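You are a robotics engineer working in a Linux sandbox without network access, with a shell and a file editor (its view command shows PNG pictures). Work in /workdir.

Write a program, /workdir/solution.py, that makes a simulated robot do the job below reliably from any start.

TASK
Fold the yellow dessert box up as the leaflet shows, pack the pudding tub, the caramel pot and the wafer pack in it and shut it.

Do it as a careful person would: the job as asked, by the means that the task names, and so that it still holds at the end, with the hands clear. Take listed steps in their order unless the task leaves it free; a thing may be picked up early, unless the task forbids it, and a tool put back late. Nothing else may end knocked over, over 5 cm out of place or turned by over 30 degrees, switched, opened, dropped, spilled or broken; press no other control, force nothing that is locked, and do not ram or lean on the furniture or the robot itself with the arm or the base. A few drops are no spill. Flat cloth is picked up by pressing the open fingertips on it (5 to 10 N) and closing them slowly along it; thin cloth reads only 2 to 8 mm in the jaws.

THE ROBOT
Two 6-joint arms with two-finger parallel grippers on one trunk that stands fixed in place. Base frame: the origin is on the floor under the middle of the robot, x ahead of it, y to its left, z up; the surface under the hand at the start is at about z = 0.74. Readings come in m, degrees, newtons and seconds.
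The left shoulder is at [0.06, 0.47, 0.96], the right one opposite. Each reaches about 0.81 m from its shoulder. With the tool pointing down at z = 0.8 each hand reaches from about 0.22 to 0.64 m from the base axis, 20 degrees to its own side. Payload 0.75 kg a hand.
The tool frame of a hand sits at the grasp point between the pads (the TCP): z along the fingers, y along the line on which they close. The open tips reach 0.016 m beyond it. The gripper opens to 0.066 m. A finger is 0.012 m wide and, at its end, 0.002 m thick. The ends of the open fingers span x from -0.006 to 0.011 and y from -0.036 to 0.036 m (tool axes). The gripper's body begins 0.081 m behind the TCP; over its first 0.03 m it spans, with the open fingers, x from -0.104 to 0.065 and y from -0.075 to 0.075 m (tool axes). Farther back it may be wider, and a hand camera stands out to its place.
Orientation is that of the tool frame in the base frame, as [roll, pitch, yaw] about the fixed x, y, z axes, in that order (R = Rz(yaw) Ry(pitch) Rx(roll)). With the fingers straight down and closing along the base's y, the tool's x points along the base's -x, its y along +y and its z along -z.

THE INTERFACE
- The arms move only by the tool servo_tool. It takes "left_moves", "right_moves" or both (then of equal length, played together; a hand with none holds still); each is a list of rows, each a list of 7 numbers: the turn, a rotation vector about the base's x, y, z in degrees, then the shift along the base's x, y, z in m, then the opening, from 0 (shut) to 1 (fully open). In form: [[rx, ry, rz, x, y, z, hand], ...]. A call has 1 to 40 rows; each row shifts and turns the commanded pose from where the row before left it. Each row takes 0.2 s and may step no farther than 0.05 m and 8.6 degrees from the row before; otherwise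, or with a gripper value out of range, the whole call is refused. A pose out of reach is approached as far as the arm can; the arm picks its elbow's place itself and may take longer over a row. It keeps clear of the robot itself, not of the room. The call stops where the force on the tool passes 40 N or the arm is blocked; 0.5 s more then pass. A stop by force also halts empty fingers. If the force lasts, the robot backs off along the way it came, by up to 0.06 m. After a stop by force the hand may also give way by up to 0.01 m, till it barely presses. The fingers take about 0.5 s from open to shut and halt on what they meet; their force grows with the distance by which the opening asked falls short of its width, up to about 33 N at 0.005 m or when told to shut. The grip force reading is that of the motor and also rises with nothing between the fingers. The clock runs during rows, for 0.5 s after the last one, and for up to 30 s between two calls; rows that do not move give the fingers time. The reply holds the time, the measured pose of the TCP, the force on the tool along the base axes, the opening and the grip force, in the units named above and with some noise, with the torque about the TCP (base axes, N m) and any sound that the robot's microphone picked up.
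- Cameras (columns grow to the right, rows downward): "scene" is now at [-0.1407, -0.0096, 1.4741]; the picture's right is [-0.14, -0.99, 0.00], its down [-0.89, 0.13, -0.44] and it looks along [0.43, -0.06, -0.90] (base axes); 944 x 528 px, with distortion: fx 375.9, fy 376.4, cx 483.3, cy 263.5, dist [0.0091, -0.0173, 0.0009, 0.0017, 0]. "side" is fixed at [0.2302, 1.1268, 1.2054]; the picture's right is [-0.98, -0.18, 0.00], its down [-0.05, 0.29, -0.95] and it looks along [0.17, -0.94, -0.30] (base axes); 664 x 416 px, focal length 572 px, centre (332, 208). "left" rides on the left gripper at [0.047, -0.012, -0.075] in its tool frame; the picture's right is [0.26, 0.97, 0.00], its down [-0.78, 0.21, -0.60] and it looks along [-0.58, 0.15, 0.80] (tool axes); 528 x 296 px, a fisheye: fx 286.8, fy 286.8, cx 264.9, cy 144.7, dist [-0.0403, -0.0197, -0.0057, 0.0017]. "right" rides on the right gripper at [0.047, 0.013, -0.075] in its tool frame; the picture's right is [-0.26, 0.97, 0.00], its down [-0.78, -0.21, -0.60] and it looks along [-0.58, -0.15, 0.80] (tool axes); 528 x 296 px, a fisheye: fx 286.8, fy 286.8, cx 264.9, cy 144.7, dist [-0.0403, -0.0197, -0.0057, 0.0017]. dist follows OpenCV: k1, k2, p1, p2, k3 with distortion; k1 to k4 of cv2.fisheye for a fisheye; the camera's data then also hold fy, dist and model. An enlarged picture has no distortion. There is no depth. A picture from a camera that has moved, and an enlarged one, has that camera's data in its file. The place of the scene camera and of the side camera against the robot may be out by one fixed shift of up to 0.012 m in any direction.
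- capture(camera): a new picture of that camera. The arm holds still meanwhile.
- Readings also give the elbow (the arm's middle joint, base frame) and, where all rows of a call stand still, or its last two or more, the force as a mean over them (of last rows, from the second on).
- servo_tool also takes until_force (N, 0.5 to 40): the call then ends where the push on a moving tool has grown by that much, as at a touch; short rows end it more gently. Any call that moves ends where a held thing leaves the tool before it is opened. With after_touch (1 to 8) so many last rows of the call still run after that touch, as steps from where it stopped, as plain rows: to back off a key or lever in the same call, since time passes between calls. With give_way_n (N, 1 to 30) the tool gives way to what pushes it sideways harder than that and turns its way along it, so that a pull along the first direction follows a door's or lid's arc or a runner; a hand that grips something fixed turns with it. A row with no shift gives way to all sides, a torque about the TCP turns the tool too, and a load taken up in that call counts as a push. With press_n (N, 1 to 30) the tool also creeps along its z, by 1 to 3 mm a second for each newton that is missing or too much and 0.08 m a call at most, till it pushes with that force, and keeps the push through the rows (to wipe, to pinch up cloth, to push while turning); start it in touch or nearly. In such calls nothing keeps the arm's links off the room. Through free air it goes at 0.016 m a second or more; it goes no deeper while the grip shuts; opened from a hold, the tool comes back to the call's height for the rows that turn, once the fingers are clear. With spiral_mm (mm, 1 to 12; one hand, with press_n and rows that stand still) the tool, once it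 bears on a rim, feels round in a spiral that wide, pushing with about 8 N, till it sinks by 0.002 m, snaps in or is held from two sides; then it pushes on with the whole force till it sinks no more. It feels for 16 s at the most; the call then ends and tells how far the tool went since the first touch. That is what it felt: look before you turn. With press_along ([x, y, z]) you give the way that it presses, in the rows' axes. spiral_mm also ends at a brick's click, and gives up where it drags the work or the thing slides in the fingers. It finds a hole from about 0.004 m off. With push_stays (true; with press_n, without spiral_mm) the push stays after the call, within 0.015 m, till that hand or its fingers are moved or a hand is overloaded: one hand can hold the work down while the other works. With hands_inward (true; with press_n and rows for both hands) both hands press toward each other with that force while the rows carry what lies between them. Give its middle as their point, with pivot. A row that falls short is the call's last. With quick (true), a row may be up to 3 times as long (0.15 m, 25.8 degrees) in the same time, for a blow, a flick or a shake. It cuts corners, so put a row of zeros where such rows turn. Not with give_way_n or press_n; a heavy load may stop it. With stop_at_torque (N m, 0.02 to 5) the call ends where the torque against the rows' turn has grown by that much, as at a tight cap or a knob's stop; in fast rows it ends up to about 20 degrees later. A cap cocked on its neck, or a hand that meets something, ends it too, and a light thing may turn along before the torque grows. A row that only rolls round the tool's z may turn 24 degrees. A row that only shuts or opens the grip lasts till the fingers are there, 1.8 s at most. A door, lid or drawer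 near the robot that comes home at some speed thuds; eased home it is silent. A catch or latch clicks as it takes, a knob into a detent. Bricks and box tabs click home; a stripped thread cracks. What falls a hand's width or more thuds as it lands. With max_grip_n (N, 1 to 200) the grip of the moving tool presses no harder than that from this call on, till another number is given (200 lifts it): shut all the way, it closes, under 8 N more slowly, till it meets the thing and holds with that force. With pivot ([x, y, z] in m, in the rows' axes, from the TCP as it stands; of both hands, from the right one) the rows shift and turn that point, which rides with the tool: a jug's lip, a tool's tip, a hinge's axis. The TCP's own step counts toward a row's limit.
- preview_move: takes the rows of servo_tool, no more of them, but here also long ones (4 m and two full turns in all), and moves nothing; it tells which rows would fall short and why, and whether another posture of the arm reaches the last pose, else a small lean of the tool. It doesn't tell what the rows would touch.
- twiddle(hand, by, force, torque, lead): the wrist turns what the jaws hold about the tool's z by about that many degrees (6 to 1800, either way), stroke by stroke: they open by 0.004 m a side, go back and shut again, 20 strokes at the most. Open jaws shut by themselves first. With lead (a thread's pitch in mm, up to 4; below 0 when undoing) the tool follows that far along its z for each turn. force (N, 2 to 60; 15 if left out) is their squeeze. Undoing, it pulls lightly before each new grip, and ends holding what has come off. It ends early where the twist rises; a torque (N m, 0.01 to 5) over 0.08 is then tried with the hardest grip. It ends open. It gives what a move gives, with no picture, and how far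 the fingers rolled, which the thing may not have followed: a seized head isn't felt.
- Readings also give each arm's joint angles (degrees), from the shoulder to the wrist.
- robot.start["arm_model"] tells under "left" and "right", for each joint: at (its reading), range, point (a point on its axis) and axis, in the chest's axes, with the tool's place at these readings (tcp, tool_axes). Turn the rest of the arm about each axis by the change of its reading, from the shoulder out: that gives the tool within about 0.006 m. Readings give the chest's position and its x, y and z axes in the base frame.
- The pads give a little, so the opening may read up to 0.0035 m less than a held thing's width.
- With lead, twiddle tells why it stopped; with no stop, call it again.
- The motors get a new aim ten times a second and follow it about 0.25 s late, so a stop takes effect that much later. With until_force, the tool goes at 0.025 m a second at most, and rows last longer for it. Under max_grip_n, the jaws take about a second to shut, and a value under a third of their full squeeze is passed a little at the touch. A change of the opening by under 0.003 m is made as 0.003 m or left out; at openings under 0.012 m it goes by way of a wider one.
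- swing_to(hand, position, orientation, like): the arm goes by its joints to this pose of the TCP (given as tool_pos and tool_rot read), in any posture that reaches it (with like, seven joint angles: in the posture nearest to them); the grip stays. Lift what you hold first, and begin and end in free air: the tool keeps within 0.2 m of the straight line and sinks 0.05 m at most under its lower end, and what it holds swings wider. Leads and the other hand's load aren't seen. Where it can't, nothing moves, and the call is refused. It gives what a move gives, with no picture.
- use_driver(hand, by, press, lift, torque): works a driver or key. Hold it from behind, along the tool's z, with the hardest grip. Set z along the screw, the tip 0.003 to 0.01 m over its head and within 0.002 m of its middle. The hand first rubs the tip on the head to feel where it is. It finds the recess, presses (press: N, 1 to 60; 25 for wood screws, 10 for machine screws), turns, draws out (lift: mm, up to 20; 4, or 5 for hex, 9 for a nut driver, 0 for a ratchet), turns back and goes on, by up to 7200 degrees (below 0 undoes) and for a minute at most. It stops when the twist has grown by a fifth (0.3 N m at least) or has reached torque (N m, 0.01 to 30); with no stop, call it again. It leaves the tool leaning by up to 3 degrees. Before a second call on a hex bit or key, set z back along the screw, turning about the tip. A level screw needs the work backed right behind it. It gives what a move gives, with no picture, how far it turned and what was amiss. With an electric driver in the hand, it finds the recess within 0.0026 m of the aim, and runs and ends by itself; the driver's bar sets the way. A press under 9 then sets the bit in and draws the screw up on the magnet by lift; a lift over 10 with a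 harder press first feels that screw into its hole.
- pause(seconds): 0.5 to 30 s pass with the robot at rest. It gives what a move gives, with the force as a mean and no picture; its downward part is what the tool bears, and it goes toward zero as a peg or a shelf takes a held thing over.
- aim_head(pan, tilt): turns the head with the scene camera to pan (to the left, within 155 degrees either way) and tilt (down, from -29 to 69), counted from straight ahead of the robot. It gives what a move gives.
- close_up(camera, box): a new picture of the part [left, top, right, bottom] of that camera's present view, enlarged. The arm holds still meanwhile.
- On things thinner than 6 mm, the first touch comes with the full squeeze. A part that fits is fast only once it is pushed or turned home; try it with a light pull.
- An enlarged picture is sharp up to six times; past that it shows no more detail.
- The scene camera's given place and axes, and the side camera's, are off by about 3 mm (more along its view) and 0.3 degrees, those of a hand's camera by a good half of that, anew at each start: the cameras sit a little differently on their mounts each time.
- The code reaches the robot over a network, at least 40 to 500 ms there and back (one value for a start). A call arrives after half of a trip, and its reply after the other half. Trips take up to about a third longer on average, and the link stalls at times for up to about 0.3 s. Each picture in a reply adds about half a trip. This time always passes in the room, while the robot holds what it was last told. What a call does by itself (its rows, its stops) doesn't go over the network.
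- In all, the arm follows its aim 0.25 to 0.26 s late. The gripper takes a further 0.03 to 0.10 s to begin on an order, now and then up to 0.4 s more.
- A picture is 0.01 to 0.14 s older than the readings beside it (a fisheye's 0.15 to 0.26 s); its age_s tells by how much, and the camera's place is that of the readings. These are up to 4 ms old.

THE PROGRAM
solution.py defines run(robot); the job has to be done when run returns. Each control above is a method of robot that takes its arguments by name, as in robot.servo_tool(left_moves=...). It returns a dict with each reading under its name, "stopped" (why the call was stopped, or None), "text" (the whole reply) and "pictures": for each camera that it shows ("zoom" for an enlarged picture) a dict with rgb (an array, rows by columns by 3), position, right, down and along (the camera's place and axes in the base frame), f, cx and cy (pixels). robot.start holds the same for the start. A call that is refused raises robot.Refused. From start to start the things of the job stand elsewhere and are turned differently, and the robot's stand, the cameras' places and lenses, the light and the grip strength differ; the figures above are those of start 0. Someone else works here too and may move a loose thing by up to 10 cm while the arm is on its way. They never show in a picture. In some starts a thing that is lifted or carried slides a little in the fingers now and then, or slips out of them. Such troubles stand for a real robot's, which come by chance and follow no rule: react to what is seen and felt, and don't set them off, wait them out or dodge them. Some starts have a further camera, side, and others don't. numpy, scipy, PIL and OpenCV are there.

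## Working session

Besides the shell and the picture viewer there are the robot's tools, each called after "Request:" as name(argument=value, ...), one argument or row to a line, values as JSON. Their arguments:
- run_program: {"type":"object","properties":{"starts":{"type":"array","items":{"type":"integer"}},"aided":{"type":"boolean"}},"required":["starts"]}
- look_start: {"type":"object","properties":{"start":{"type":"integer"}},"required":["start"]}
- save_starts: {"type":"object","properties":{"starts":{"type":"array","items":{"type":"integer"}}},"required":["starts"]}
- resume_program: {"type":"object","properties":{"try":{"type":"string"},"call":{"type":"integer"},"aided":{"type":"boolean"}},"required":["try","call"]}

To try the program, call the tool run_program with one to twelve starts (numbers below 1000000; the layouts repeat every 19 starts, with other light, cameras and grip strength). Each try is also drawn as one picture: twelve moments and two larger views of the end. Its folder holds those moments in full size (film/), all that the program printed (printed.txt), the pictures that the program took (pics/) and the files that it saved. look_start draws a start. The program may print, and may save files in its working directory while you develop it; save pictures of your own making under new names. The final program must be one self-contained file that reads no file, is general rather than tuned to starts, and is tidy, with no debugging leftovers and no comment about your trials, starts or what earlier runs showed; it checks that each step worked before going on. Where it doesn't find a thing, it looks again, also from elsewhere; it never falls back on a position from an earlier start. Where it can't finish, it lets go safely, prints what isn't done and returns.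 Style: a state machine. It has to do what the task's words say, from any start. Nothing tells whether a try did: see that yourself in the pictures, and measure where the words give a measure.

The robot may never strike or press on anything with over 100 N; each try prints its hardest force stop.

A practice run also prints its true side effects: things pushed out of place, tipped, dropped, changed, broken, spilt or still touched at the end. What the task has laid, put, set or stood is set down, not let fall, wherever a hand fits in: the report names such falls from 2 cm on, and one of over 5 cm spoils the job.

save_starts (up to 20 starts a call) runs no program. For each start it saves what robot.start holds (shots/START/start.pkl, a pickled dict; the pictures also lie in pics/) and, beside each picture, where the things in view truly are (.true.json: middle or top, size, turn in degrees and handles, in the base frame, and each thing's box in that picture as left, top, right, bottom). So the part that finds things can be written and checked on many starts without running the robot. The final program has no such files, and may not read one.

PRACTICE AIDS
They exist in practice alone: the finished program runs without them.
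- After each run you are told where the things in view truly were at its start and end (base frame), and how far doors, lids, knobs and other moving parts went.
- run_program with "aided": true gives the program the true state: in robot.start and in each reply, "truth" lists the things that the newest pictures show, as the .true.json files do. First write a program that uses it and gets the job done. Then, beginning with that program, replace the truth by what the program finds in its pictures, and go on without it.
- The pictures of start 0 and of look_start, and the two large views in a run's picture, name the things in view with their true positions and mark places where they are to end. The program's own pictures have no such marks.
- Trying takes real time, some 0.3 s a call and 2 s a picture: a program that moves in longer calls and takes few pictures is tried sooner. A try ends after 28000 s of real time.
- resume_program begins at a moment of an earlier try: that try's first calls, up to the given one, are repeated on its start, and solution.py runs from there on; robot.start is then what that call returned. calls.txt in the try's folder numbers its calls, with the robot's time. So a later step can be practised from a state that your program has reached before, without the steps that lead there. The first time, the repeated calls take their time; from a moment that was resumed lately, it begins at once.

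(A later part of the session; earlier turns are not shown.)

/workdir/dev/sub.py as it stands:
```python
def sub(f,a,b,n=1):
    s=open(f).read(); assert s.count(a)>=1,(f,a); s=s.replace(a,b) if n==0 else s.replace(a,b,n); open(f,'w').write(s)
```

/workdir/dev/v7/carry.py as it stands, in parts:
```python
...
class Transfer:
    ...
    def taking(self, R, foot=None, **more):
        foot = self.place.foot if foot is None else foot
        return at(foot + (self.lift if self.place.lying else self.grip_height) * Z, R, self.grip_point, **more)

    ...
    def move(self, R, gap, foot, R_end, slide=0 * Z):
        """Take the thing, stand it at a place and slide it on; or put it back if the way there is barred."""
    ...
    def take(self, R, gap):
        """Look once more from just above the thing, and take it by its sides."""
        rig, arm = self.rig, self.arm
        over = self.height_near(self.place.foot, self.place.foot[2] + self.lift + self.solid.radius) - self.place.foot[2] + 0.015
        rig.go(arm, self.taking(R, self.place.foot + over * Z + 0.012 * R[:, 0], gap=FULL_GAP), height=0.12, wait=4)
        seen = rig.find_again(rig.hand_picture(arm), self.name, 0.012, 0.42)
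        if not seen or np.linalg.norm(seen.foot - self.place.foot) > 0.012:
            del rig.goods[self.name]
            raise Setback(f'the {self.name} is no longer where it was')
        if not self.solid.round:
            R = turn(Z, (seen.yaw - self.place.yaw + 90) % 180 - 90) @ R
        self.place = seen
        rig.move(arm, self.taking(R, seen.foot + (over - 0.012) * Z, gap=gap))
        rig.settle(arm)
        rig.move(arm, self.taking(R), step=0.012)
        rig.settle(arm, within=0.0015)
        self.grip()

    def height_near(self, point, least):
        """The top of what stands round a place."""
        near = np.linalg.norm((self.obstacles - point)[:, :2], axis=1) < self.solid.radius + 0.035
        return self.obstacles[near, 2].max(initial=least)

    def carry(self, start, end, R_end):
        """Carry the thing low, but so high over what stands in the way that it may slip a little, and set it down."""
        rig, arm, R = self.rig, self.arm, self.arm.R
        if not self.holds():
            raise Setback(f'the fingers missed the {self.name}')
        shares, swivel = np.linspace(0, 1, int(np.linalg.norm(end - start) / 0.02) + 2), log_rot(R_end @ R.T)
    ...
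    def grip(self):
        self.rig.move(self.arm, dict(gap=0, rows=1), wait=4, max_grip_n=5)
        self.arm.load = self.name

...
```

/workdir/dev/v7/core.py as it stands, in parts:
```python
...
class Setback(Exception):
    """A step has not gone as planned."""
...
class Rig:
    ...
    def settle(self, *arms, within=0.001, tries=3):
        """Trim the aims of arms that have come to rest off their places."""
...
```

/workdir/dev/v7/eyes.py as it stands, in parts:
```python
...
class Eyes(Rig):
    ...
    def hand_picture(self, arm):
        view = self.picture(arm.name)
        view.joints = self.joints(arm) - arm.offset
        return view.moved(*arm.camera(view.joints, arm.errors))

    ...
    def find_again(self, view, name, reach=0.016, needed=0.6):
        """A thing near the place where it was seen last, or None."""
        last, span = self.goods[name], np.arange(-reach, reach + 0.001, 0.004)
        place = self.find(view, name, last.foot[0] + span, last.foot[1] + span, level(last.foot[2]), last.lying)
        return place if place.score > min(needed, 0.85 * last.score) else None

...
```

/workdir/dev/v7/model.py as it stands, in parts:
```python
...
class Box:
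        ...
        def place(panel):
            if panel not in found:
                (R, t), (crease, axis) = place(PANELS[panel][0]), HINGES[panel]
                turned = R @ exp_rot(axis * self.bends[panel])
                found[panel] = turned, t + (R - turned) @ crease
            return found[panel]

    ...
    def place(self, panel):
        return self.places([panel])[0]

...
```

```bash
cd /workdir; cp dev/final_v7.txt solution.py; cd dev; sed -n '/^class Solid/,$p' vision.py; sed -n '/^class View/,/^def /p' vision.py; cat dbg.py; cat b.sh final.sh dry.sh rl.sh
```

```text
class Solid:
    """A convex thing with a flat top, and points along its edges with the two faces that meet there."""

    def __init__(self, outline, taper, height, coloured):
        self.outline, self.taper, self.height, self.coloured = outline, taper, height, coloured
        self.radius, self.width = np.linalg.norm(outline, axis=1).max(), np.ptp(outline[:, 1])
        self.round = self.width > 1.99 * self.radius
        up = np.tile(Z, (len(outline), 1))
        top, bottom = np.c_[outline, up[:, 2] * height / 2], np.c_[outline * taper, -up[:, 2] * height / 2]
        along = np.roll(top, -1, 0) - top
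        side = np.cross(along, top - bottom)
        edges = [(top + along / 2, along, up, side), (bottom + taper * along / 2, along, -up, side)]
        edges += [(bottom + t * (top - bottom), top - bottom, side, np.roll(side, 1, 0)) for t in np.linspace(0.1, 0.9, 6)]
        self.places, self.along, *self.faces = map(np.vstack, zip(*edges))
        self.on_rim = np.arange(len(self.places)) < 2 * len(outline)

    def stance(self, lying):
        """How it is turned when it stands or lies, and how high its middle is then."""
        tip = np.arctan2(self.radius * (1 - self.taper), self.height)
        return (turn(Y, 90 - np.degrees(tip)), self.radius * (1 + self.taper) / 2 * np.cos(tip)) if lying else (np.eye(3), self.height / 2)

    def surface(self, place):
        stance, lift = self.stance(place.lying)
        points = np.vstack([self.places * [k, k, 1] for k in (1, 0.7, 0.3)])
        return points @ (turn(Z, place.yaw) @ stance).T + place.foot + lift * Z

    def match(self, view, field, centres, turns):
        """How well the picture's edges bear out each of these poses, from 0 to 1."""
        eye = np.einsum('ni,nij->nj', view.p - centres, turns)
        a, b = (eye @ face.T > (face * self.places).sum(1) for face in self.faces)
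        n, k = np.nonzero((a != b) | (a & self.on_rim))
        points, along = (np.einsum('nij,nj->ni', turns[n], v[k]) for v in (self.places, self.along))
        strengths = edge_strength(view, field, points + centres[n], along)
        return np.bincount(n, strengths, len(centres)) / np.maximum(np.bincount(n, None, len(centres)), 1)


def balanced(rgb):
    """A picture without its colour cast, which shows in the palest parts that are not burnt out."""
    pale = np.where(rgb.max(-1) < 250, rgb.min(-1), 0)
    white = np.median(rgb[pale >= np.percentile(pale, 80)], axis=0) + 1
    return rgb * white.mean() / white


def is_teal(rgb):
    return np.minimum(rgb[..., 1], 1.6 * rgb[..., 2]) > 1.2 * rgb[..., 0] + 4


def is_brown(rgb):
    return (2 * rgb[..., 1] < rgb[..., 0] + rgb[..., 2]) & (rgb[..., 0] > 1.6 * rgb[..., 2] + 4)


def is_pale(rgb):
    return rgb.min(-1) > np.maximum(0.62 * rgb.max(-1), 65)


BOARD_HALF = np.array([0.165, 0.4])
BOARD = Solid(oblong(*2 * BOARD_HALF, 12), 1, BOARD_TOP - TABLE_TOP, is_pale)
GOODS = {'wafer pack': Solid(oblong(0.07, 0.04, 10), 1, 0.032, is_teal),
         'caramel pot': Solid(ring(0.02), 0.77, 0.033, is_brown),
         'pudding tub': Solid(ring(0.027), 0.82, 0.033, is_pale)}
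Place = collections.namedtuple('Place', 'foot yaw lying score')


def level(height):
    return lambda xy: np.full(len(xy), height)


def find_solid(view, solid, xs, ys, yaws, floor, lying=False):
    """The place, among those of a grid and near them, where a thing fits a picture best.
    floor gives the height under a point, or NaN where the thing cannot stand."""
    stance, lift = solid.stance(lying)
    cell, yaw_step = xs[1] - xs[0], yaws[1] - yaws[0] if len(yaws) > 1 else 0

    def feet(poses):
        return np.c_[poses[:, :2], floor(poses[:, :2])]

    def turns(poses):
        return Rot.from_rotvec(poses[:, 2:] * Z, degrees=True).as_matrix() @ stance

    def score(field):
        return lambda poses: solid.match(view, field, feet(poses) + lift * Z, turns(poses))

    grid = level_grid(xs, ys, 0).reshape(-1, 3)
    centres = feet(grid) + lift * Z
    pixels, scale = view.project(centres), view.f[0] / np.linalg.norm(np.nanmean(centres, 0) - view.p)
    coloured = cv2.GaussianBlur(np.float32(solid.coloured(balanced(view.rgb))), (0, 0), 0.007 * scale)
    grid = grid[view.sees(pixels) & ((sample(coloured, pixels) > 0.3) | (solid is BOARD))]
    if not len(grid):
        return Place(None, 0, lying, 0)
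    coarse, middling, fine = (score(edge_field(view, blur)) for blur in (0.5 * cell * scale, 0.25 * cell * scale, 0.7))
    poses = np.vstack([grid + yaw * Z for yaw in yaws])
    scores, found = np.concatenate([coarse(part) for part in np.array_split(poses, len(poses) // 3000 + 1)]), []
    for _ in range(6):
        x = poses[scores.argmax()]
        scores[np.abs(poses - x)[:, :2].max(1) < 1.5 * cell] = -1
        for stage, part in (middling, 0.5), (fine, 0.25), (fine, 0.1):
            best, x = climb(stage, x, part * np.array([cell, cell, yaw_step]))
        found.append(Place(feet(x[None])[0], x[2], lying, best))
    return max(found, key=lambda place: place.score)


class Likeness:
    """How well a shape of the box explains the yellow faces and the dark cut edges in a picture."""

    def __init__(self, view):
        self.view, self.scale = view, view.f[0] / np.linalg.norm(view.p - [0.42, -0.1, BOARD_TOP]) / 1000
        rgb = cv2.GaussianBlur(view.rgb, (0, 0), 0.6)
        card = np.clip((yellowness(rgb) / (rgb[..., 0] + 12) - 0.38) / 0.2, -1, 1)
        self.card = cv2.resize(card * np.clip((rgb[..., 0] - 35) / 40, 0, 1), None, fx=0.5, fy=0.5, interpolation=cv2.INTER_AREA)
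        around = cv2.morphologyEx(rgb[..., 0], cv2.MORPH_CLOSE, np.ones((int(2.5 * self.scale) * 2 + 1,) * 2))
        dark = np.maximum((around - rgb[..., 0]) / (around + 40) - 0.06, 0)
        self.dark = {blur: cv2.GaussianBlur(dark, (0, 0), blur * self.scale) * blur for blur in (1.2, 2.5)}

    def cover(self, places):
        mask = np.zeros(self.card.shape, np.uint8)
        faces = [outline @ R.T + t + 0.0015 * R[:, 2] * np.sign((self.view.p - t) @ R[:, 2]) for outline, (R, t) in zip(OUTLINES, places)]
        pixels = np.int32((self.view.project(np.vstack(faces)) - 0.5) * 8 + 0.5)
        for corners in np.split(pixels, np.cumsum([len(face) for face in faces])[:-1]):
            cv2.fillPoly(mask, [corners], 1, shift=4)
        return mask

    def score(self, box, blur):
        """The area in square mm that speaks for this shape."""
        places = box.places()
        R, t = map(np.array, zip(*places))
        points = np.einsum('nij,nj->ni', R[EDGE_PANEL], EDGE_PLACE) + t[EDGE_PANEL]
        facing = np.einsum('nij,nj->ni', R[EDGE_PANEL], EDGE_OUT) @ unit(self.view.p - box.at(0, -60))
        points, facing = points[facing > 0.1], facing[facing > 0.1]
        local, eye = (points - t[:, None]) @ R, (self.view.p - t[:, None]) @ R
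        share = local[..., 2:] / (local[..., 2:] - eye[..., 2:] + 1e-9)
        behind = (local[..., 2] * np.sign(eye[..., 2]) < -0.001) & (panel_at(local + share * (eye - local)) == np.arange(len(R))[:, None])
        dark = sample(self.dark[blur], self.view.project(points))
        return (self.card * self.cover(places)).sum() * 4 / self.scale ** 2 + 60 * (dark * np.minimum(facing, 0.5) * 2) @ ~behind.any(0)

    def misfit(self, box):
        """The share of the yellow near the box that lies outside this shape, and of the shape that is not yellow."""
        cover = self.cover(box.places())
        near = cv2.dilate(cover, np.ones((int(15 * self.scale),) * 2))
        return np.array([((self.card > 0.5) & (near > cover)).sum(), ((self.card < -0.5) & (cover > 0)).sum()]) / max(cover.sum(), 1)


def fit_box(view, box, creases):
    """The place of the box, and the bends of these creases, that best explain a picture; and the misfit."""
    likeness, guess = Likeness(view), np.array([1000 * box.x, 1000 * box.y, 2 * box.yaw, *(box.bends[c] / 1.5 for c in creases)])
    random, single = np.random.default_rng(0), np.eye(len(guess))
    least = np.array([-20 * ('ear' in c[0]) - 8 * (c == 'flap') for c in creases])
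    moves = list(single) + [(single[3 + creases.index(PANELS[c][0])] - k * single[3 + i]) for i, c in enumerate(creases)
                            if PANELS[c][0] in creases and c in ('rim', 'inner', 'lid', 'flap') for k in (1, 2)]

    def shape(x):
        return Box(x[0] / 1000, x[1] / 1000, x[2] / 2, {**box.bends, **dict(zip(creases, 1.5 * x[3:]))})

    def value(x, blur):
        return likeness.score(shape(x), blur) - np.abs(x - guess).sum() - 100 * np.maximum(least - x[3:], 0).sum()

    def scan(x, blur):
        for i in range(3, len(x)):
            x = max([x, *(x + (np.arange(0, 90, 3.0) - x[i])[:, None] * single[i])], key=lambda y: value(y, blur))
        return x

    def improve(x, blur, steps, moves=moves):
        best = value(x, blur)
        for step in steps:
            for _ in range(8):
                before = best
                for move, sign in itertools.product(moves, (1, -1)):
                    while (tried := value(x + sign * step * move, blur)) > best:
                        best, x = tried, x + sign * step * move
                if best < before + 2:
                    break
        return x

    found = []
    for share in 1, 0.55, 1.2:
        x = improve(np.r_[guess[:3], share * guess[3:]], 2.5, (16, 6, 3), single[:3])
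        found.append(improve(improve(scan(improve(x, 2.5, (8, 3)), 2.5), 2.5, (3,)), 1.2, (1.5,)))
    for _ in range(10):
        x = max(found, key=lambda x: value(x, 1.2)) + random.normal(size=len(guess)) * np.r_[3, 3, 3, [12] * len(creases)]
        found.append(improve(improve(x, 2.5, (8, 3)), 1.2, (1.5,)))
    x = improve(scan(max(found, key=lambda x: value(x, 1.2)), 1.2), 1.2, (1.5, 0.7, 0.35))
    return shape(x), likeness.misfit(shape(x))


def lid_is_flush(view, box):
    """Whether a lid that is sunk between the walls explains a picture better than one that is a little ajar."""
    likeness = Likeness(view)

    def score(ajar):
        bends, place = {**box.bends, 'back': 87.5, 'lid': 93.5 - ajar, 'flap': 86 + ajar}, np.array([box.x, box.y, box.yaw])
        for step in 1, 0.4:
            best, place = climb(lambda places: np.array([likeness.score(Box(*p, bends), 1.2) for p in places]),
                                place, step * np.array([0.001, 0.001, 0.5]))
        return best

    return score(0) > max(score(5), score(9), score(14))
class View:
    """One picture with its lens and pose."""

    def __init__(self, picture):
        self.rgb = np.asarray(picture['rgb'], np.float32)
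        self.p = np.array(picture['position'], float)
        self.R = Rot.from_matrix(np.array([picture['right'], picture['down'], picture['along']], float).T).as_matrix()
        self.f = np.array([picture['f'], picture.get('fy', picture['f'])], float)
        self.centre = np.array([picture['cx'], picture['cy']], float) - 0.5
        self.dist, self.fisheye = picture.get('dist'), picture.get('model') == 'fisheye'
        self.size = np.array(self.rgb.shape[1::-1])

    def moved(self, p, R):
        other = copy.copy(self)
        other.p, other.R = p, R
        return other

    def nudged(self, change):
        return self.moved(self.p + change[:3], exp_rot(change[3:]) @ self.R)

    def project(self, points):
        Q = (np.asarray(points) - self.p) @ self.R
        if self.fisheye:
            r = np.hypot(Q[..., :1], Q[..., 1:2]) + 1e-12
            t = np.minimum(np.arctan2(r, Q[..., 2:]), 1.3)
            xy = Q[..., :2] * t * np.polyval([*self.dist[::-1], 1], t * t) / r
        else:
            xy = Q[..., :2] / np.maximum(Q[..., 2:], 1e-3)
            if self.dist is not None:
                k1, k2, p1, p2, k3 = self.dist
                s = np.minimum((xy * xy).sum(-1, keepdims=True), 2.5)
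                xy = xy * (1 + s * (k1 + s * (k2 + s * k3)) + 2 * xy @ [[p2], [p1]]) + s * [p2, p1]
        return xy * self.f + self.centre

    def sees(self, pixels, margin=3):
        return ((pixels >= margin) & (pixels <= self.size - 1 - margin)).all(-1)

    def across(self, points, out, along):
        """The pixels of points on edges, and the directions in the picture that cross the edges outward."""
        pixels = self.project(points)
        normal = (self.project(points + 0.001 * along) - pixels)[:, ::-1] * [1, -1]
        normal *= np.sign(((self.project(points + 0.001 * out) - pixels) * normal).sum(1, keepdims=True))
        return pixels, normal / (np.linalg.norm(normal, axis=1, keepdims=True) + 1e-12)


def sample(image, pixels):


import pickle, os, time, sys
np.set_printoptions(precision=1, suppress=True, linewidth=200)
DRY=bool(os.environ.get('DRYRUN')); WATCH=(); STOP=None; RESUME=None; CAM='scene'; AID=False; FRESH=True; MAXTRY=99; CHUNK=99; CALLS=(); SIDE=None; CROP={'roll_front_wall':(-100,100,15,130),'raise_back_wall':(-130,130,-285,-40)}
SH={'right side':'Sn','left side':'Sf','right front ear':'FEn','left front ear':'FEf','right back ear':'BEn','left back ear':'BEf','front wall':'F','wall top':'T','inner wall':'I','back wall':'B','lid':'L','lid flap':'Fl','right lid wing':'Wn','left lid wing':'Wf'}
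PN={'Sn':('side',-1),'Sf':('side',1),'FEn':('front ear',-1),'FEf':('front ear',1),'BEn':('back ear',-1),'BEf':('back ear',1),'F':'front','T':'rim','I':'inner','B':'back','L':'lid','Fl':'flap','Wn':('wing',-1),'Wf':('wing',1)}
NP={v:k for k,v in PN.items()}
def truth(r): return {t['name'].replace('yellow dessert box ',''):t for t in r.get('truth',[])}
def LOG(*a):
    with open('log.txt','a') as f: print(*a,file=f)
def packview(v): return dict(v.__dict__,rgb=cv2.imencode('.png',np.uint8(v.rgb))[1])
def _grid(x,y,z,h=0.006):
    g=np.stack(np.meshgrid(*[np.linspace(a,b,int((b-a)/h)+2) for a,b in(x,y,z)],indexing='ij'),-1); m=np.ones(g.shape[:3],bool); m[1:-1,1:-1,1:-1]=0; return g[m]
BODY=np.vstack([_grid(*b) for b in(((-.03,.035),(-.075,.075),(-.102,-.081)),((-.03,.03),(-.03,.03),(-.24,-.1)),((-.104,-.03),(-.024,.024),(-.15,-.095)),((.035,.065),(-.03,.03),(-.1,-.066)))])
def fingers(gap,d0=0):
    P=[]
    for d in np.arange(d0,0.097,0.005):
        w=0.0055+min(d*.34,.0215)-.007*(d>.072); t=0.002+min(d*.37,.019)
        for x in np.linspace(-w,w,5):
            for y in(0,t/2,t): P+=[(0.0025+x,s*(gap/2+y),0.016-d) for s in(1,-1)]
    return np.array(P)
def cloud(arm,q,gap,d0=0):
    p,R,pts,_=arm.chain.links(q); fa=[]
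    for a,b in((pts[2],pts[4]),):
        d=unit(b-a); e=unit(np.cross(d,Z)); f=np.cross(d,e)
        fa+=[a+(b-a)*t+0.032*(np.cos(k)*e+np.sin(k)*f) for t in np.linspace(0,1.08,30) for k in np.arange(12)*np.pi/6]
    return np.vstack([BODY@R.T+p,fa]),fingers(gap,d0)@R.T+p
_PC={}; SIGNS=np.array(list(itertools.product((-1,1),repeat=6))); PHMAX=float(os.environ.get("PH",30))
def boxcloud(box):
    out=[];nm=[]
    for k,(_,_,_,poly) in PANELS.items():
        if k not in _PC:
            poly=np.array(poly,np.float32); g=_grid(*zip(poly.min(0),poly.max(0)),(0,0.1),4); g=g[g[:,2]==0]; _PC[k]=np.array([p for p in g if cv2.pointPolygonTest(poly,(float(p[0]),float(p[1])),True)>=-.5])/1000
        R,t=box.place(k); out.append(_PC[k]@R.T+t); nm+=[k]*len(_PC[k])
    return np.vstack(out),nm

_aims=Arm.aims
def _aims2(a,states): a.path=states; return _aims(a,states)
Arm.aims=_aims2; Arm.path=None
class Dev(Job):
    side_ok=True
    def __init__(s,robot):
        s.robot=robot; RESUME or super().__init__(robot); s.n=0; s.T={}; s.seen={}; s.worst={}; s.last=None; s.inwatch=False; s.t0=time.time(); s.T.update(truth(robot.start)); s.bias=np.zeros(2)
        if RESUME:
            ds=[]
            for run,n in RESUME:
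                with open(f'/workdir/runs/{run}/snap.pkl','rb') as f:
                    while (d:=pickle.load(f))['n']!=n: pass
                ds.append(d)
            if DRY: d=next(d for d,(run,n) in zip(ds,RESUME) if run.endswith('start'+sys.argv[1]))
            else: d=min(ds,key=lambda d:np.abs(np.subtract(d['reading']['left_joint angles']+d['reading']['right_joint angles']+[d['reading']['time']],robot.start['left_joint angles']+robot.start['right_joint angles']+[robot.start['time']])).sum())
            d['tries']=collections.Counter() if FRESH else d['tries']
            def obj(c,d): o=c.__new__(c); o.__dict__.update(d); return o
            s.__dict__.update(d); s.box=Box(**d['box']); s.calibration=obj(Calibration,d['calibration']); s.scene=obj(View,d['scene'])
            s.board=Place(*d['board']); s.goods={k:Place(*v) for k,v in d['goods'].items()}
            for h in('left','right'): a=obj(Arm,d[h]); a.chain=obj(Chain,a.chain); a.nominal=obj(Chain,a.nominal); setattr(s,h,a)
            s.pics={k:dict(v,rgb=np.zeros((296,528,3))) for k,v in d['pics'].items()}; robot.start['pictures']=dict(robot.start.get('pictures') or {},**s.pics); s.t0=time.time()
        else: s.pics={k:dict(v,rgb=None) for k,v in robot.start['pictures'].items() if k!='scene'}
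    def snap(s):
        if not s.board: return
        d={k:v for k,v in s.__dict__.items() if k not in('robot','last')}; d['reading']={k:v for k,v in s.reading.items() if k!='pictures'}
        d.update(box=s.box.__dict__,calibration=s.calibration.__dict__,scene=dict(s.scene.__dict__,rgb=None),board=tuple(s.board),goods={k:tuple(v) for k,v in s.goods.items()})
        for a in s.left,s.right: d[a.name]=dict(a.__dict__,path=None,chain=a.chain.__dict__,nominal=a.nominal.__dict__)
        with open('snap.pkl','ab') as f: pickle.dump(d,f)
    def call(s,tool,**k):
        s.n+=1; r=super().call(tool,**k)
        if r.get('pictures') and 'truth' in r: s.seen=truth(r); s.T.update(s.seen)
        if s.state in CALLS and tool=='servo_tool':
            for a in s.left,s.right:
                if a.name+'_moves' in k:
                    q=s.joints(a)-a.offset; qt=a.nominal.solve(*a.told,q)[0]
                    LOG(f'     c{s.n}',a.name[0],len(k[a.name+'_moves']),np.degrees(q).round().astype(int),'told-q',np.degrees(qt-q),'F',np.round(r[a.name+'_contact_force']).astype(int),[l[:200] for l in r['text'].split('\n') if not re.match(r'(left_|right_|time|chest|head)',l)][:3])
        for h in re.findall(r'heard: (.*)',r['text']): LOG('   ~',s.n,h[:100])
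        if r['stopped'] or 'out of reach' in r['text']:
            LOG('   !',s.n,(r['stopped'] or [l for l in r['text'].split('\n') if 'out of reach' in l][0][:300]).split(';')[0].split('(the read')[0].replace('the force on the tool passed its limit at','').replace('stopped in ',''),*[s.err(a) for a in(s.left,s.right) if not a.parked and 'left the' not in str(r['stopped'])])
            if 'left the' not in str(r['stopped']):
                for l in r['text'].split('\n'):
                    if re.search('back|touch|block',l): LOG('    ',l[:330])
        return r
    def truebox(s):
        b=s.seen.get('yellow dessert box')
        return b and Box(*b['centre'][:2],b['yaw']%360-180,{k:np.nan for k in HINGES}|{PN[SH[k]]:t['now'] for k,t in s.seen.items() if k in SH and 'now' in t})
    def withdraw(s):
        super().withdraw(); s.snap()
    def step(s):
        if s.state==STOP: s.state='done'; return
        st=s.state; super().step()
        if DRY:
            w=[f'{a}:{k}={v[0]*1000:.0f}{v[1]}' for (a,k),v in s.worst.items() if v[0]<(0.008 if k in('hand','deck','reach') else 0.004)]
            if w: print('HIT',st,' '.join(w))
            s.worst={}
    def attempt(s,what,limit=4):
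        k=super().attempt(what,min(limit,MAXTRY+2*what.startswith(('slide','fold wing','clear')))); k and LOG('>',what,k); return k
    def close_up(s,*a,**k): s.last=super().close_up(*a,**k); return s.last
    def look_at_box(s):
        if DRY: return
        guess=s.box; n=s.n; t=time.process_time()
        try: super().look_at_box()
        finally:
            b=s.box; tb=s.truebox(); f=lambda k:f'{NP[k]}={b.bends[k]:.0f}'+(f'/{tb.bends[k]:.0f}' if tb and abs(tb.bends[k]-b.bends[k])>3 else '')
            LOG(f'[{n}] {s.state} {b.x:.3f} {b.y:.3f} {b.yaw:.1f}',f'd{np.array([b.x-tb.x,b.y-tb.y])*1000-s.bias}' if tb and np.abs(np.array([b.x-tb.x,b.y-tb.y])*1000-s.bias).max()>2 else '',*map(f,s.loose),*[f'({NP[k]}{v:.0f})' for k,v in tb.bends.items() if k not in s.loose and abs(v-b.bends[k])>13] if tb else '')
            with open('looks.pkl','ab') as f: pickle.dump(('box',n,s.state,packview(s.last),guess.__dict__,list(s.loose),tb and tb.__dict__,s.bias,s.seen),f)
    def tell(s,k,p):
        t=s.seen.get(k); return f'{k[:3]}({p.foot[0]:.3f},{p.foot[1]:.3f}{",L" if p.lying else ""}) s{p.score:.2f}'+(f' d{(p.foot[:2]-t["centre"][:2])*1000-s.bias}' if t else '')
    def look_at_goods(s):
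        if DRY:
            if not s.goods: s.goods={k:Place(np.r_[t['centre'][:2],t['foot_top_z'][0]],90 if t['tilt']>45 else t['yaw'],t['tilt']>45,1) for k,t in s.T.items() if k in GOODS}
            return
        old={k:p.foot for k,p in s.goods.items()}; super().look_at_goods()
        new=[s.tell(k,p) for k,p in s.goods.items() if k not in old or np.linalg.norm(p.foot-old[k])>0.002 or s.state=='pack']+[k+' MISSING' for k in GOODS if k not in s.goods]
        if new:
            LOG('    ',*new)
            with open('looks.pkl','ab') as f: pickle.dump(('goods',s.n,s.state,packview(s.last),s.box.__dict__,tuple(s.board),s.table_end,s.bias,s.seen),f)
    def find_again(s,view,name,*a):
        if DRY: return s.goods[name]
        p=super().find_again(view,name,*a)
        if view.fisheye:
            LOG('     hand:',p and f'{s.tell(name,p)} moved{(p.foot-s.goods[name].foot)[:2]*1000}')
            with open('looks.pkl','ab') as f: pickle.dump(('hand',s.n,name,packview(view),tuple(s.goods[name]),s.bias,s.seen),f)
        return p
    def search_blank(s):
        if not DRY: return super().search_blank()
        b=s.T['yellow dessert box']; s.box=Box(*b['centre'][:2],b['yaw']%360-180); s.scene=View(s.robot.start['pictures']['scene'])
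    def calibrate(s):
        if DRY: return
        super().calibrate(); b=s.T.get('yellow dessert box'); c=s.calibration
        if b: s.bias=(np.array([s.box.x,s.box.y])-b['centre'][:2])*1000
        LOG('   cal bias',s.bias)
    def look_at_board(s):
        if DRY: t=s.T['white prep board']; s.board=Place(np.r_[t['centre'][:2],TABLE_TOP],t['yaw']+90,False,1); s.table_end=0.57; return
        super().look_at_board(); t=s.seen.get('white prep board'); LOG(f'   board {s.board.foot[:2]*1000} {s.board.yaw:.1f} s{s.board.score:.2f} end {s.table_end:.3f}',(s.board.foot[:2]-t['centre'][:2])*1000-s.bias if t else '')
    def err(s,a):
        p,R=s.pose(a); r=s.reading
        return f"{a.name[0]}@{s.box.measure(a.p+a.R@tip()).round().astype(int)} e{np.round((p-a.p)*1000).astype(int)} F{np.round(r[a.name+'_contact_force']).astype(int)} g{1000*s.gap(a):.1f}"
    def play(s,aims,wait=0,**o):
        n=max(map(len,aims.values()))
        if s.state in WATCH and not o.get('quick') and n>CHUNK and not DRY:
            for i in range(0,n,CHUNK):
                for a in aims: a.q,a.p,a.R,a.force,a.gap=a.path[min(i+CHUNK,len(a.path))-1] if a.path and len(aims[a])>1 else (a.q,a.p,a.R,a.force,a.gap)
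                s.play({a:v[i:i+CHUNK] or v[-1:] for a,v in aims.items()},wait if i+CHUNK>=n else 0,**o)
            return
        super().play(aims,wait,**o)
        if DRY:
            for a in aims:
                if len(aims[a])>1: s.check(a)
        elif s.state in WATCH and not o.get('quick') and max(map(len,aims.values()))>1:
            c=CROP.get(s.state); Eyes.close_up(s,np.array([s.box.at(u,v,h) for u in c[:2] for v in c[2:] for h in(0,70)]) if c else s.box.corners()); tb=s.truebox()
            if SIDE and s.side_ok:
                try: s.robot.close_up(camera='side',box=SIDE); s.n+=1
                except s.robot.Refused: s.side_ok=False; s.n+=1
            LOG(f'   .{s.n}',*[s.err(a) for a in(s.left,s.right) if not a.parked],f'box {tb.x:.3f} {tb.y:.3f} {tb.yaw:.0f}' if tb else '',*[f'{NP[k]}{v:.0f}' for k,v in tb.bends.items() if k in s.loose and v==v] if tb else '')
    def check(s,arm):
        o=s.left if arm is s.right else s.right; O=cKDTree(np.vstack(cloud(o,o.q,o.gap))); BC=None
        if s.box: bc,nm=boxcloud(s.box); BC=cKDTree(bc)
        else: return
        G={k:cKDTree(GOODS[k].surface(p)) for k,p in s.goods.items() if not(arm.load or s.state in('pack','clear_space'))}
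        for q,p,R,f,g in arm.path:
            body,fi=cloud(arm,q,g,0.06); al=np.vstack([body,fingers(g)@R.T+p]); d,i=BC.query(np.vstack([body,fi]),distance_upper_bound=0.02); j=d.argmin()
            vals={'hand':O.query(al,distance_upper_bound=0.02)[0].min(),'board':body[:,2].min()-BOARD_TOP-0.01,'deck':np.maximum(al[:,0]-0.19,al[:,2]-0.833).min(),
                  'reach':arm.chain.slack(p,R)+0.003,'lim':np.degrees(np.minimum(q-arm.chain.limits[:,0],arm.chain.limits[:,1]-q)[[0,1,3,4,5]].min())/1000,'wrist':np.degrees(q[4])/1000-0.015}
            _,_,pts,ax=arm.chain.links(q); J=np.vstack([cross(ax,p-pts).T,ax.T]); A=np.linalg.inv(J.T)[:3]*(FRICTION*STIFFNESS)
            ph=np.linalg.norm(SIGNS@A.T+f,axis=1).max(); vals['FORCE']=(PHMAX-ph)/1000+0.004
            if os.environ.get('TRACE')==s.state: print(s.n,arm.name[0],np.degrees(q).round(),'slack %.0f ph %.0f'%(1000*arm.chain.slack(p,R),ph),s.box.measure(p).round())
            for k,t in G.items(): vals[k[:3]]=t.query(al,distance_upper_bound=0.02)[0].min()-0.004
            if d[j]<1: vals[NP.get(nm[i[j]],'base')]=d[j]
            for k,v in vals.items():
                key=(arm.name[0],k); s.worst[key]=min(s.worst.get(key,(1,)),(v,'@%d,%d,%d'%tuple(s.box.measure(p))))
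if DRY: lid_is_flush=lambda *a:True; Eyes.close_up=lambda *a,**k:None; Transfer.holds=lambda s:True; Rig.gap=lambda s,a:max(a.gap,0.009)
def run(robot):
    j=Dev(robot); j.work(); LOG('END',j.state,j.n,round(time.time()-j.t0)); print(j.state,j.n,{k:v for k,v in j.tries.items() if v>1})
#!/bin/bash
# b.sh 'python settings' : build the dev solution
cd /workdir/dev; echo "$1" > /tmp/set.py; cat core.py model.py vision.py eyes.py act.py carry.py job.py dbg.py /tmp/set.py > ../solution.py; python -m pyflakes ../solution.py 2>/dev/null | head; python -c "compile(open('../solution.py').read(),'s','exec')"
#!/bin/bash
cd /workdir/dev; cat core.py model.py vision.py eyes.py act.py carry.py job.py > ../solution.py; python -m pyflakes ../solution.py 2>/dev/null | head; python -c "compile(open('../solution.py').read(),'s','exec')"; wc ../solution.py
#!/bin/bash
cd /workdir/dev; echo $1 | tr ' ' '\n' | xargs -P2 -I{} sh -c 'OMP_NUM_THREADS=1 DRYRUN=1 python fake.py {} > /tmp/dry{}.txt 2>&1'; for k in $1; do echo "-- $k"; uniq /tmp/dry$k.txt | cut -c1-220 | head -${N:-20}; done
#!/bin/bash
sed 's/ r@\[-9[0-9] -2[0-9]  [12][0-9]\] e\[[^]]*\] F\[[^]]*\] g[0-9.]*//; s/  */ /g; s/ BE[nf]=\?[0-9/]*//g' ../runs/$1/log.txt | cut -c1-200
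```

```bash
cd /workdir; grep -H "no longer where\|fingers missed the [wpc]" runs/*/printed.txt | cut -c1-170 | tail -40
```

```text
runs/068_start14/printed.txt:clear_space: the wafer pack is no longer where it was
runs/076_start20/printed.txt:clear_space: the pudding tub is no longer where it was
runs/076_start29/printed.txt:clear_space: the pudding tub is no longer where it was
runs/076_start29/printed.txt:clear_space: the pudding tub is no longer where it was
runs/076_start29/printed.txt:clear_space: the wafer pack is no longer where it was
runs/076_start31/printed.txt:pack: the caramel pot is no longer where it was
runs/076_start33/printed.txt:clear_space: the pudding tub is no longer where it was
runs/077_start34/printed.txt:pack: the fingers missed the wafer pack
runs/077_start42/printed.txt:clear_space: the caramel pot is no longer where it was
runs/077_start45/printed.txt:clear_space: the pudding tub is no longer where it was
runs/077_start52/printed.txt:clear_space: the pudding tub is no longer where it was
runs/080_start45/printed.txt:clear_space: the wafer pack is no longer where it was
runs/080_start64/printed.txt:clear_space: the fingers missed the wafer pack
runs/081_start102/printed.txt:pack: the caramel pot is no longer where it was
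runs/081_start108/printed.txt:pack: the caramel pot is no longer where it was
runs/081_start96/printed.txt:pack: the caramel pot is no longer where it was
runs/087_start114/printed.txt:clear_space: the wafer pack is no longer where it was
runs/087_start118/printed.txt:pack: the pudding tub is no longer where it was
runs/087_start128/printed.txt:clear_space: the pudding tub is no longer where it was
runs/088_start134/printed.txt:pack: the wafer pack is no longer where it was
runs/089_start146/printed.txt:clear_space: the pudding tub is no longer where it was
runs/090_start157/printed.txt:pack: the caramel pot is no longer where it was
runs/091_start175/printed.txt:clear_space: the caramel pot is no longer where it was
runs/091_start175/printed.txt:pack: the caramel pot is no longer where it was
runs/091_start175/printed.txt:pack: the caramel pot is no longer where it was
runs/091_start175/printed.txt:pack: the caramel pot is no longer where it was
runs/091_start175/printed.txt:pack: the caramel pot is no longer where it was
runs/091_start175/printed.txt:pack: the caramel pot is no longer where it was
runs/091_start175/printed.txt:pack: the caramel pot is no longer where it was
runs/092_start197/printed.txt:pack: the pudding tub is no longer where it was
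runs/107_start200/printed.txt:clear_space: the wafer pack is no longer where it was
runs/107_start207/printed.txt:clear_space: the caramel pot is no longer where it was
runs/107_start210/printed.txt:clear_space: the caramel pot is no longer where it was
runs/107_start211/printed.txt:clear_space: the pudding tub is no longer where it was
runs/108_start206/printed.txt:clear_space: the caramel pot is no longer where it was
runs/108_start209/printed.txt:clear_space: the fingers missed the wafer pack
runs/108_start211/printed.txt:clear_space: the pudding tub is no longer where it was
runs/109_start206/printed.txt:clear_space: the pudding tub is no longer where it was
runs/109_start214/printed.txt:pack: the pudding tub is no longer where it was
runs/109_start219/printed.txt:clear_space: the fingers missed the wafer pack
```

```bash
cd /workdir/dev; cat > /tmp/e.py <<'EOF'
from sub import sub
sub('carry.py', '''        """Look once more from just above the thing, and take it by its sides."""
''', '''        """Come down over the thing in stages, looking at it until the fingertips are just above it, and take it by its sides."""
''')
sub('carry.py', '''        seen = rig.find_again(rig.hand_picture(arm), self.name, 0.012, 0.42)
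        if not seen or np.linalg.norm(seen.foot - self.place.foot) > 0.012:
            del rig.goods[self.name]
            raise Setback(f'the {self.name} is no longer where it was')
        if not self.solid.round:
''', '''        seen = self.sight(0.012)
        if not self.solid.round:
''')
sub('carry.py', '''        rig.settle(arm)
        rig.move(arm, self.taking(R), step=0.012)
        rig.settle(arm, within=0.0015)
        self.grip()
''', '''        rig.settle(arm)
        rig.move(arm, self.taking(R, seen.foot + (self.solid.height + (0.01 if seen.lying else 0.003)) * Z), step=0.012, wait=2)
        self.sight(0.005)
        rig.move(arm, self.taking(R), step=0.012)
        rig.settle(arm, within=0.0015)
        self.grip()

    def sight(self, within):
        """Where the hand's camera shows the thing, provided that it is so near to its last place."""
        seen = self.rig.find_again(self.rig.hand_picture(self.arm), self.name, 0.012, 0.42)
        if not seen or np.linalg.norm(seen.foot - self.place.foot) > within:
            del self.rig.goods[self.name]
            raise Setback(f'the {self.name} is no longer where it was')
        return seen
''')
EOF
PYTHONPATH=. python /tmp/e.py; ./b.sh "STOP='overhang'"
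```

```text
(no output)
```

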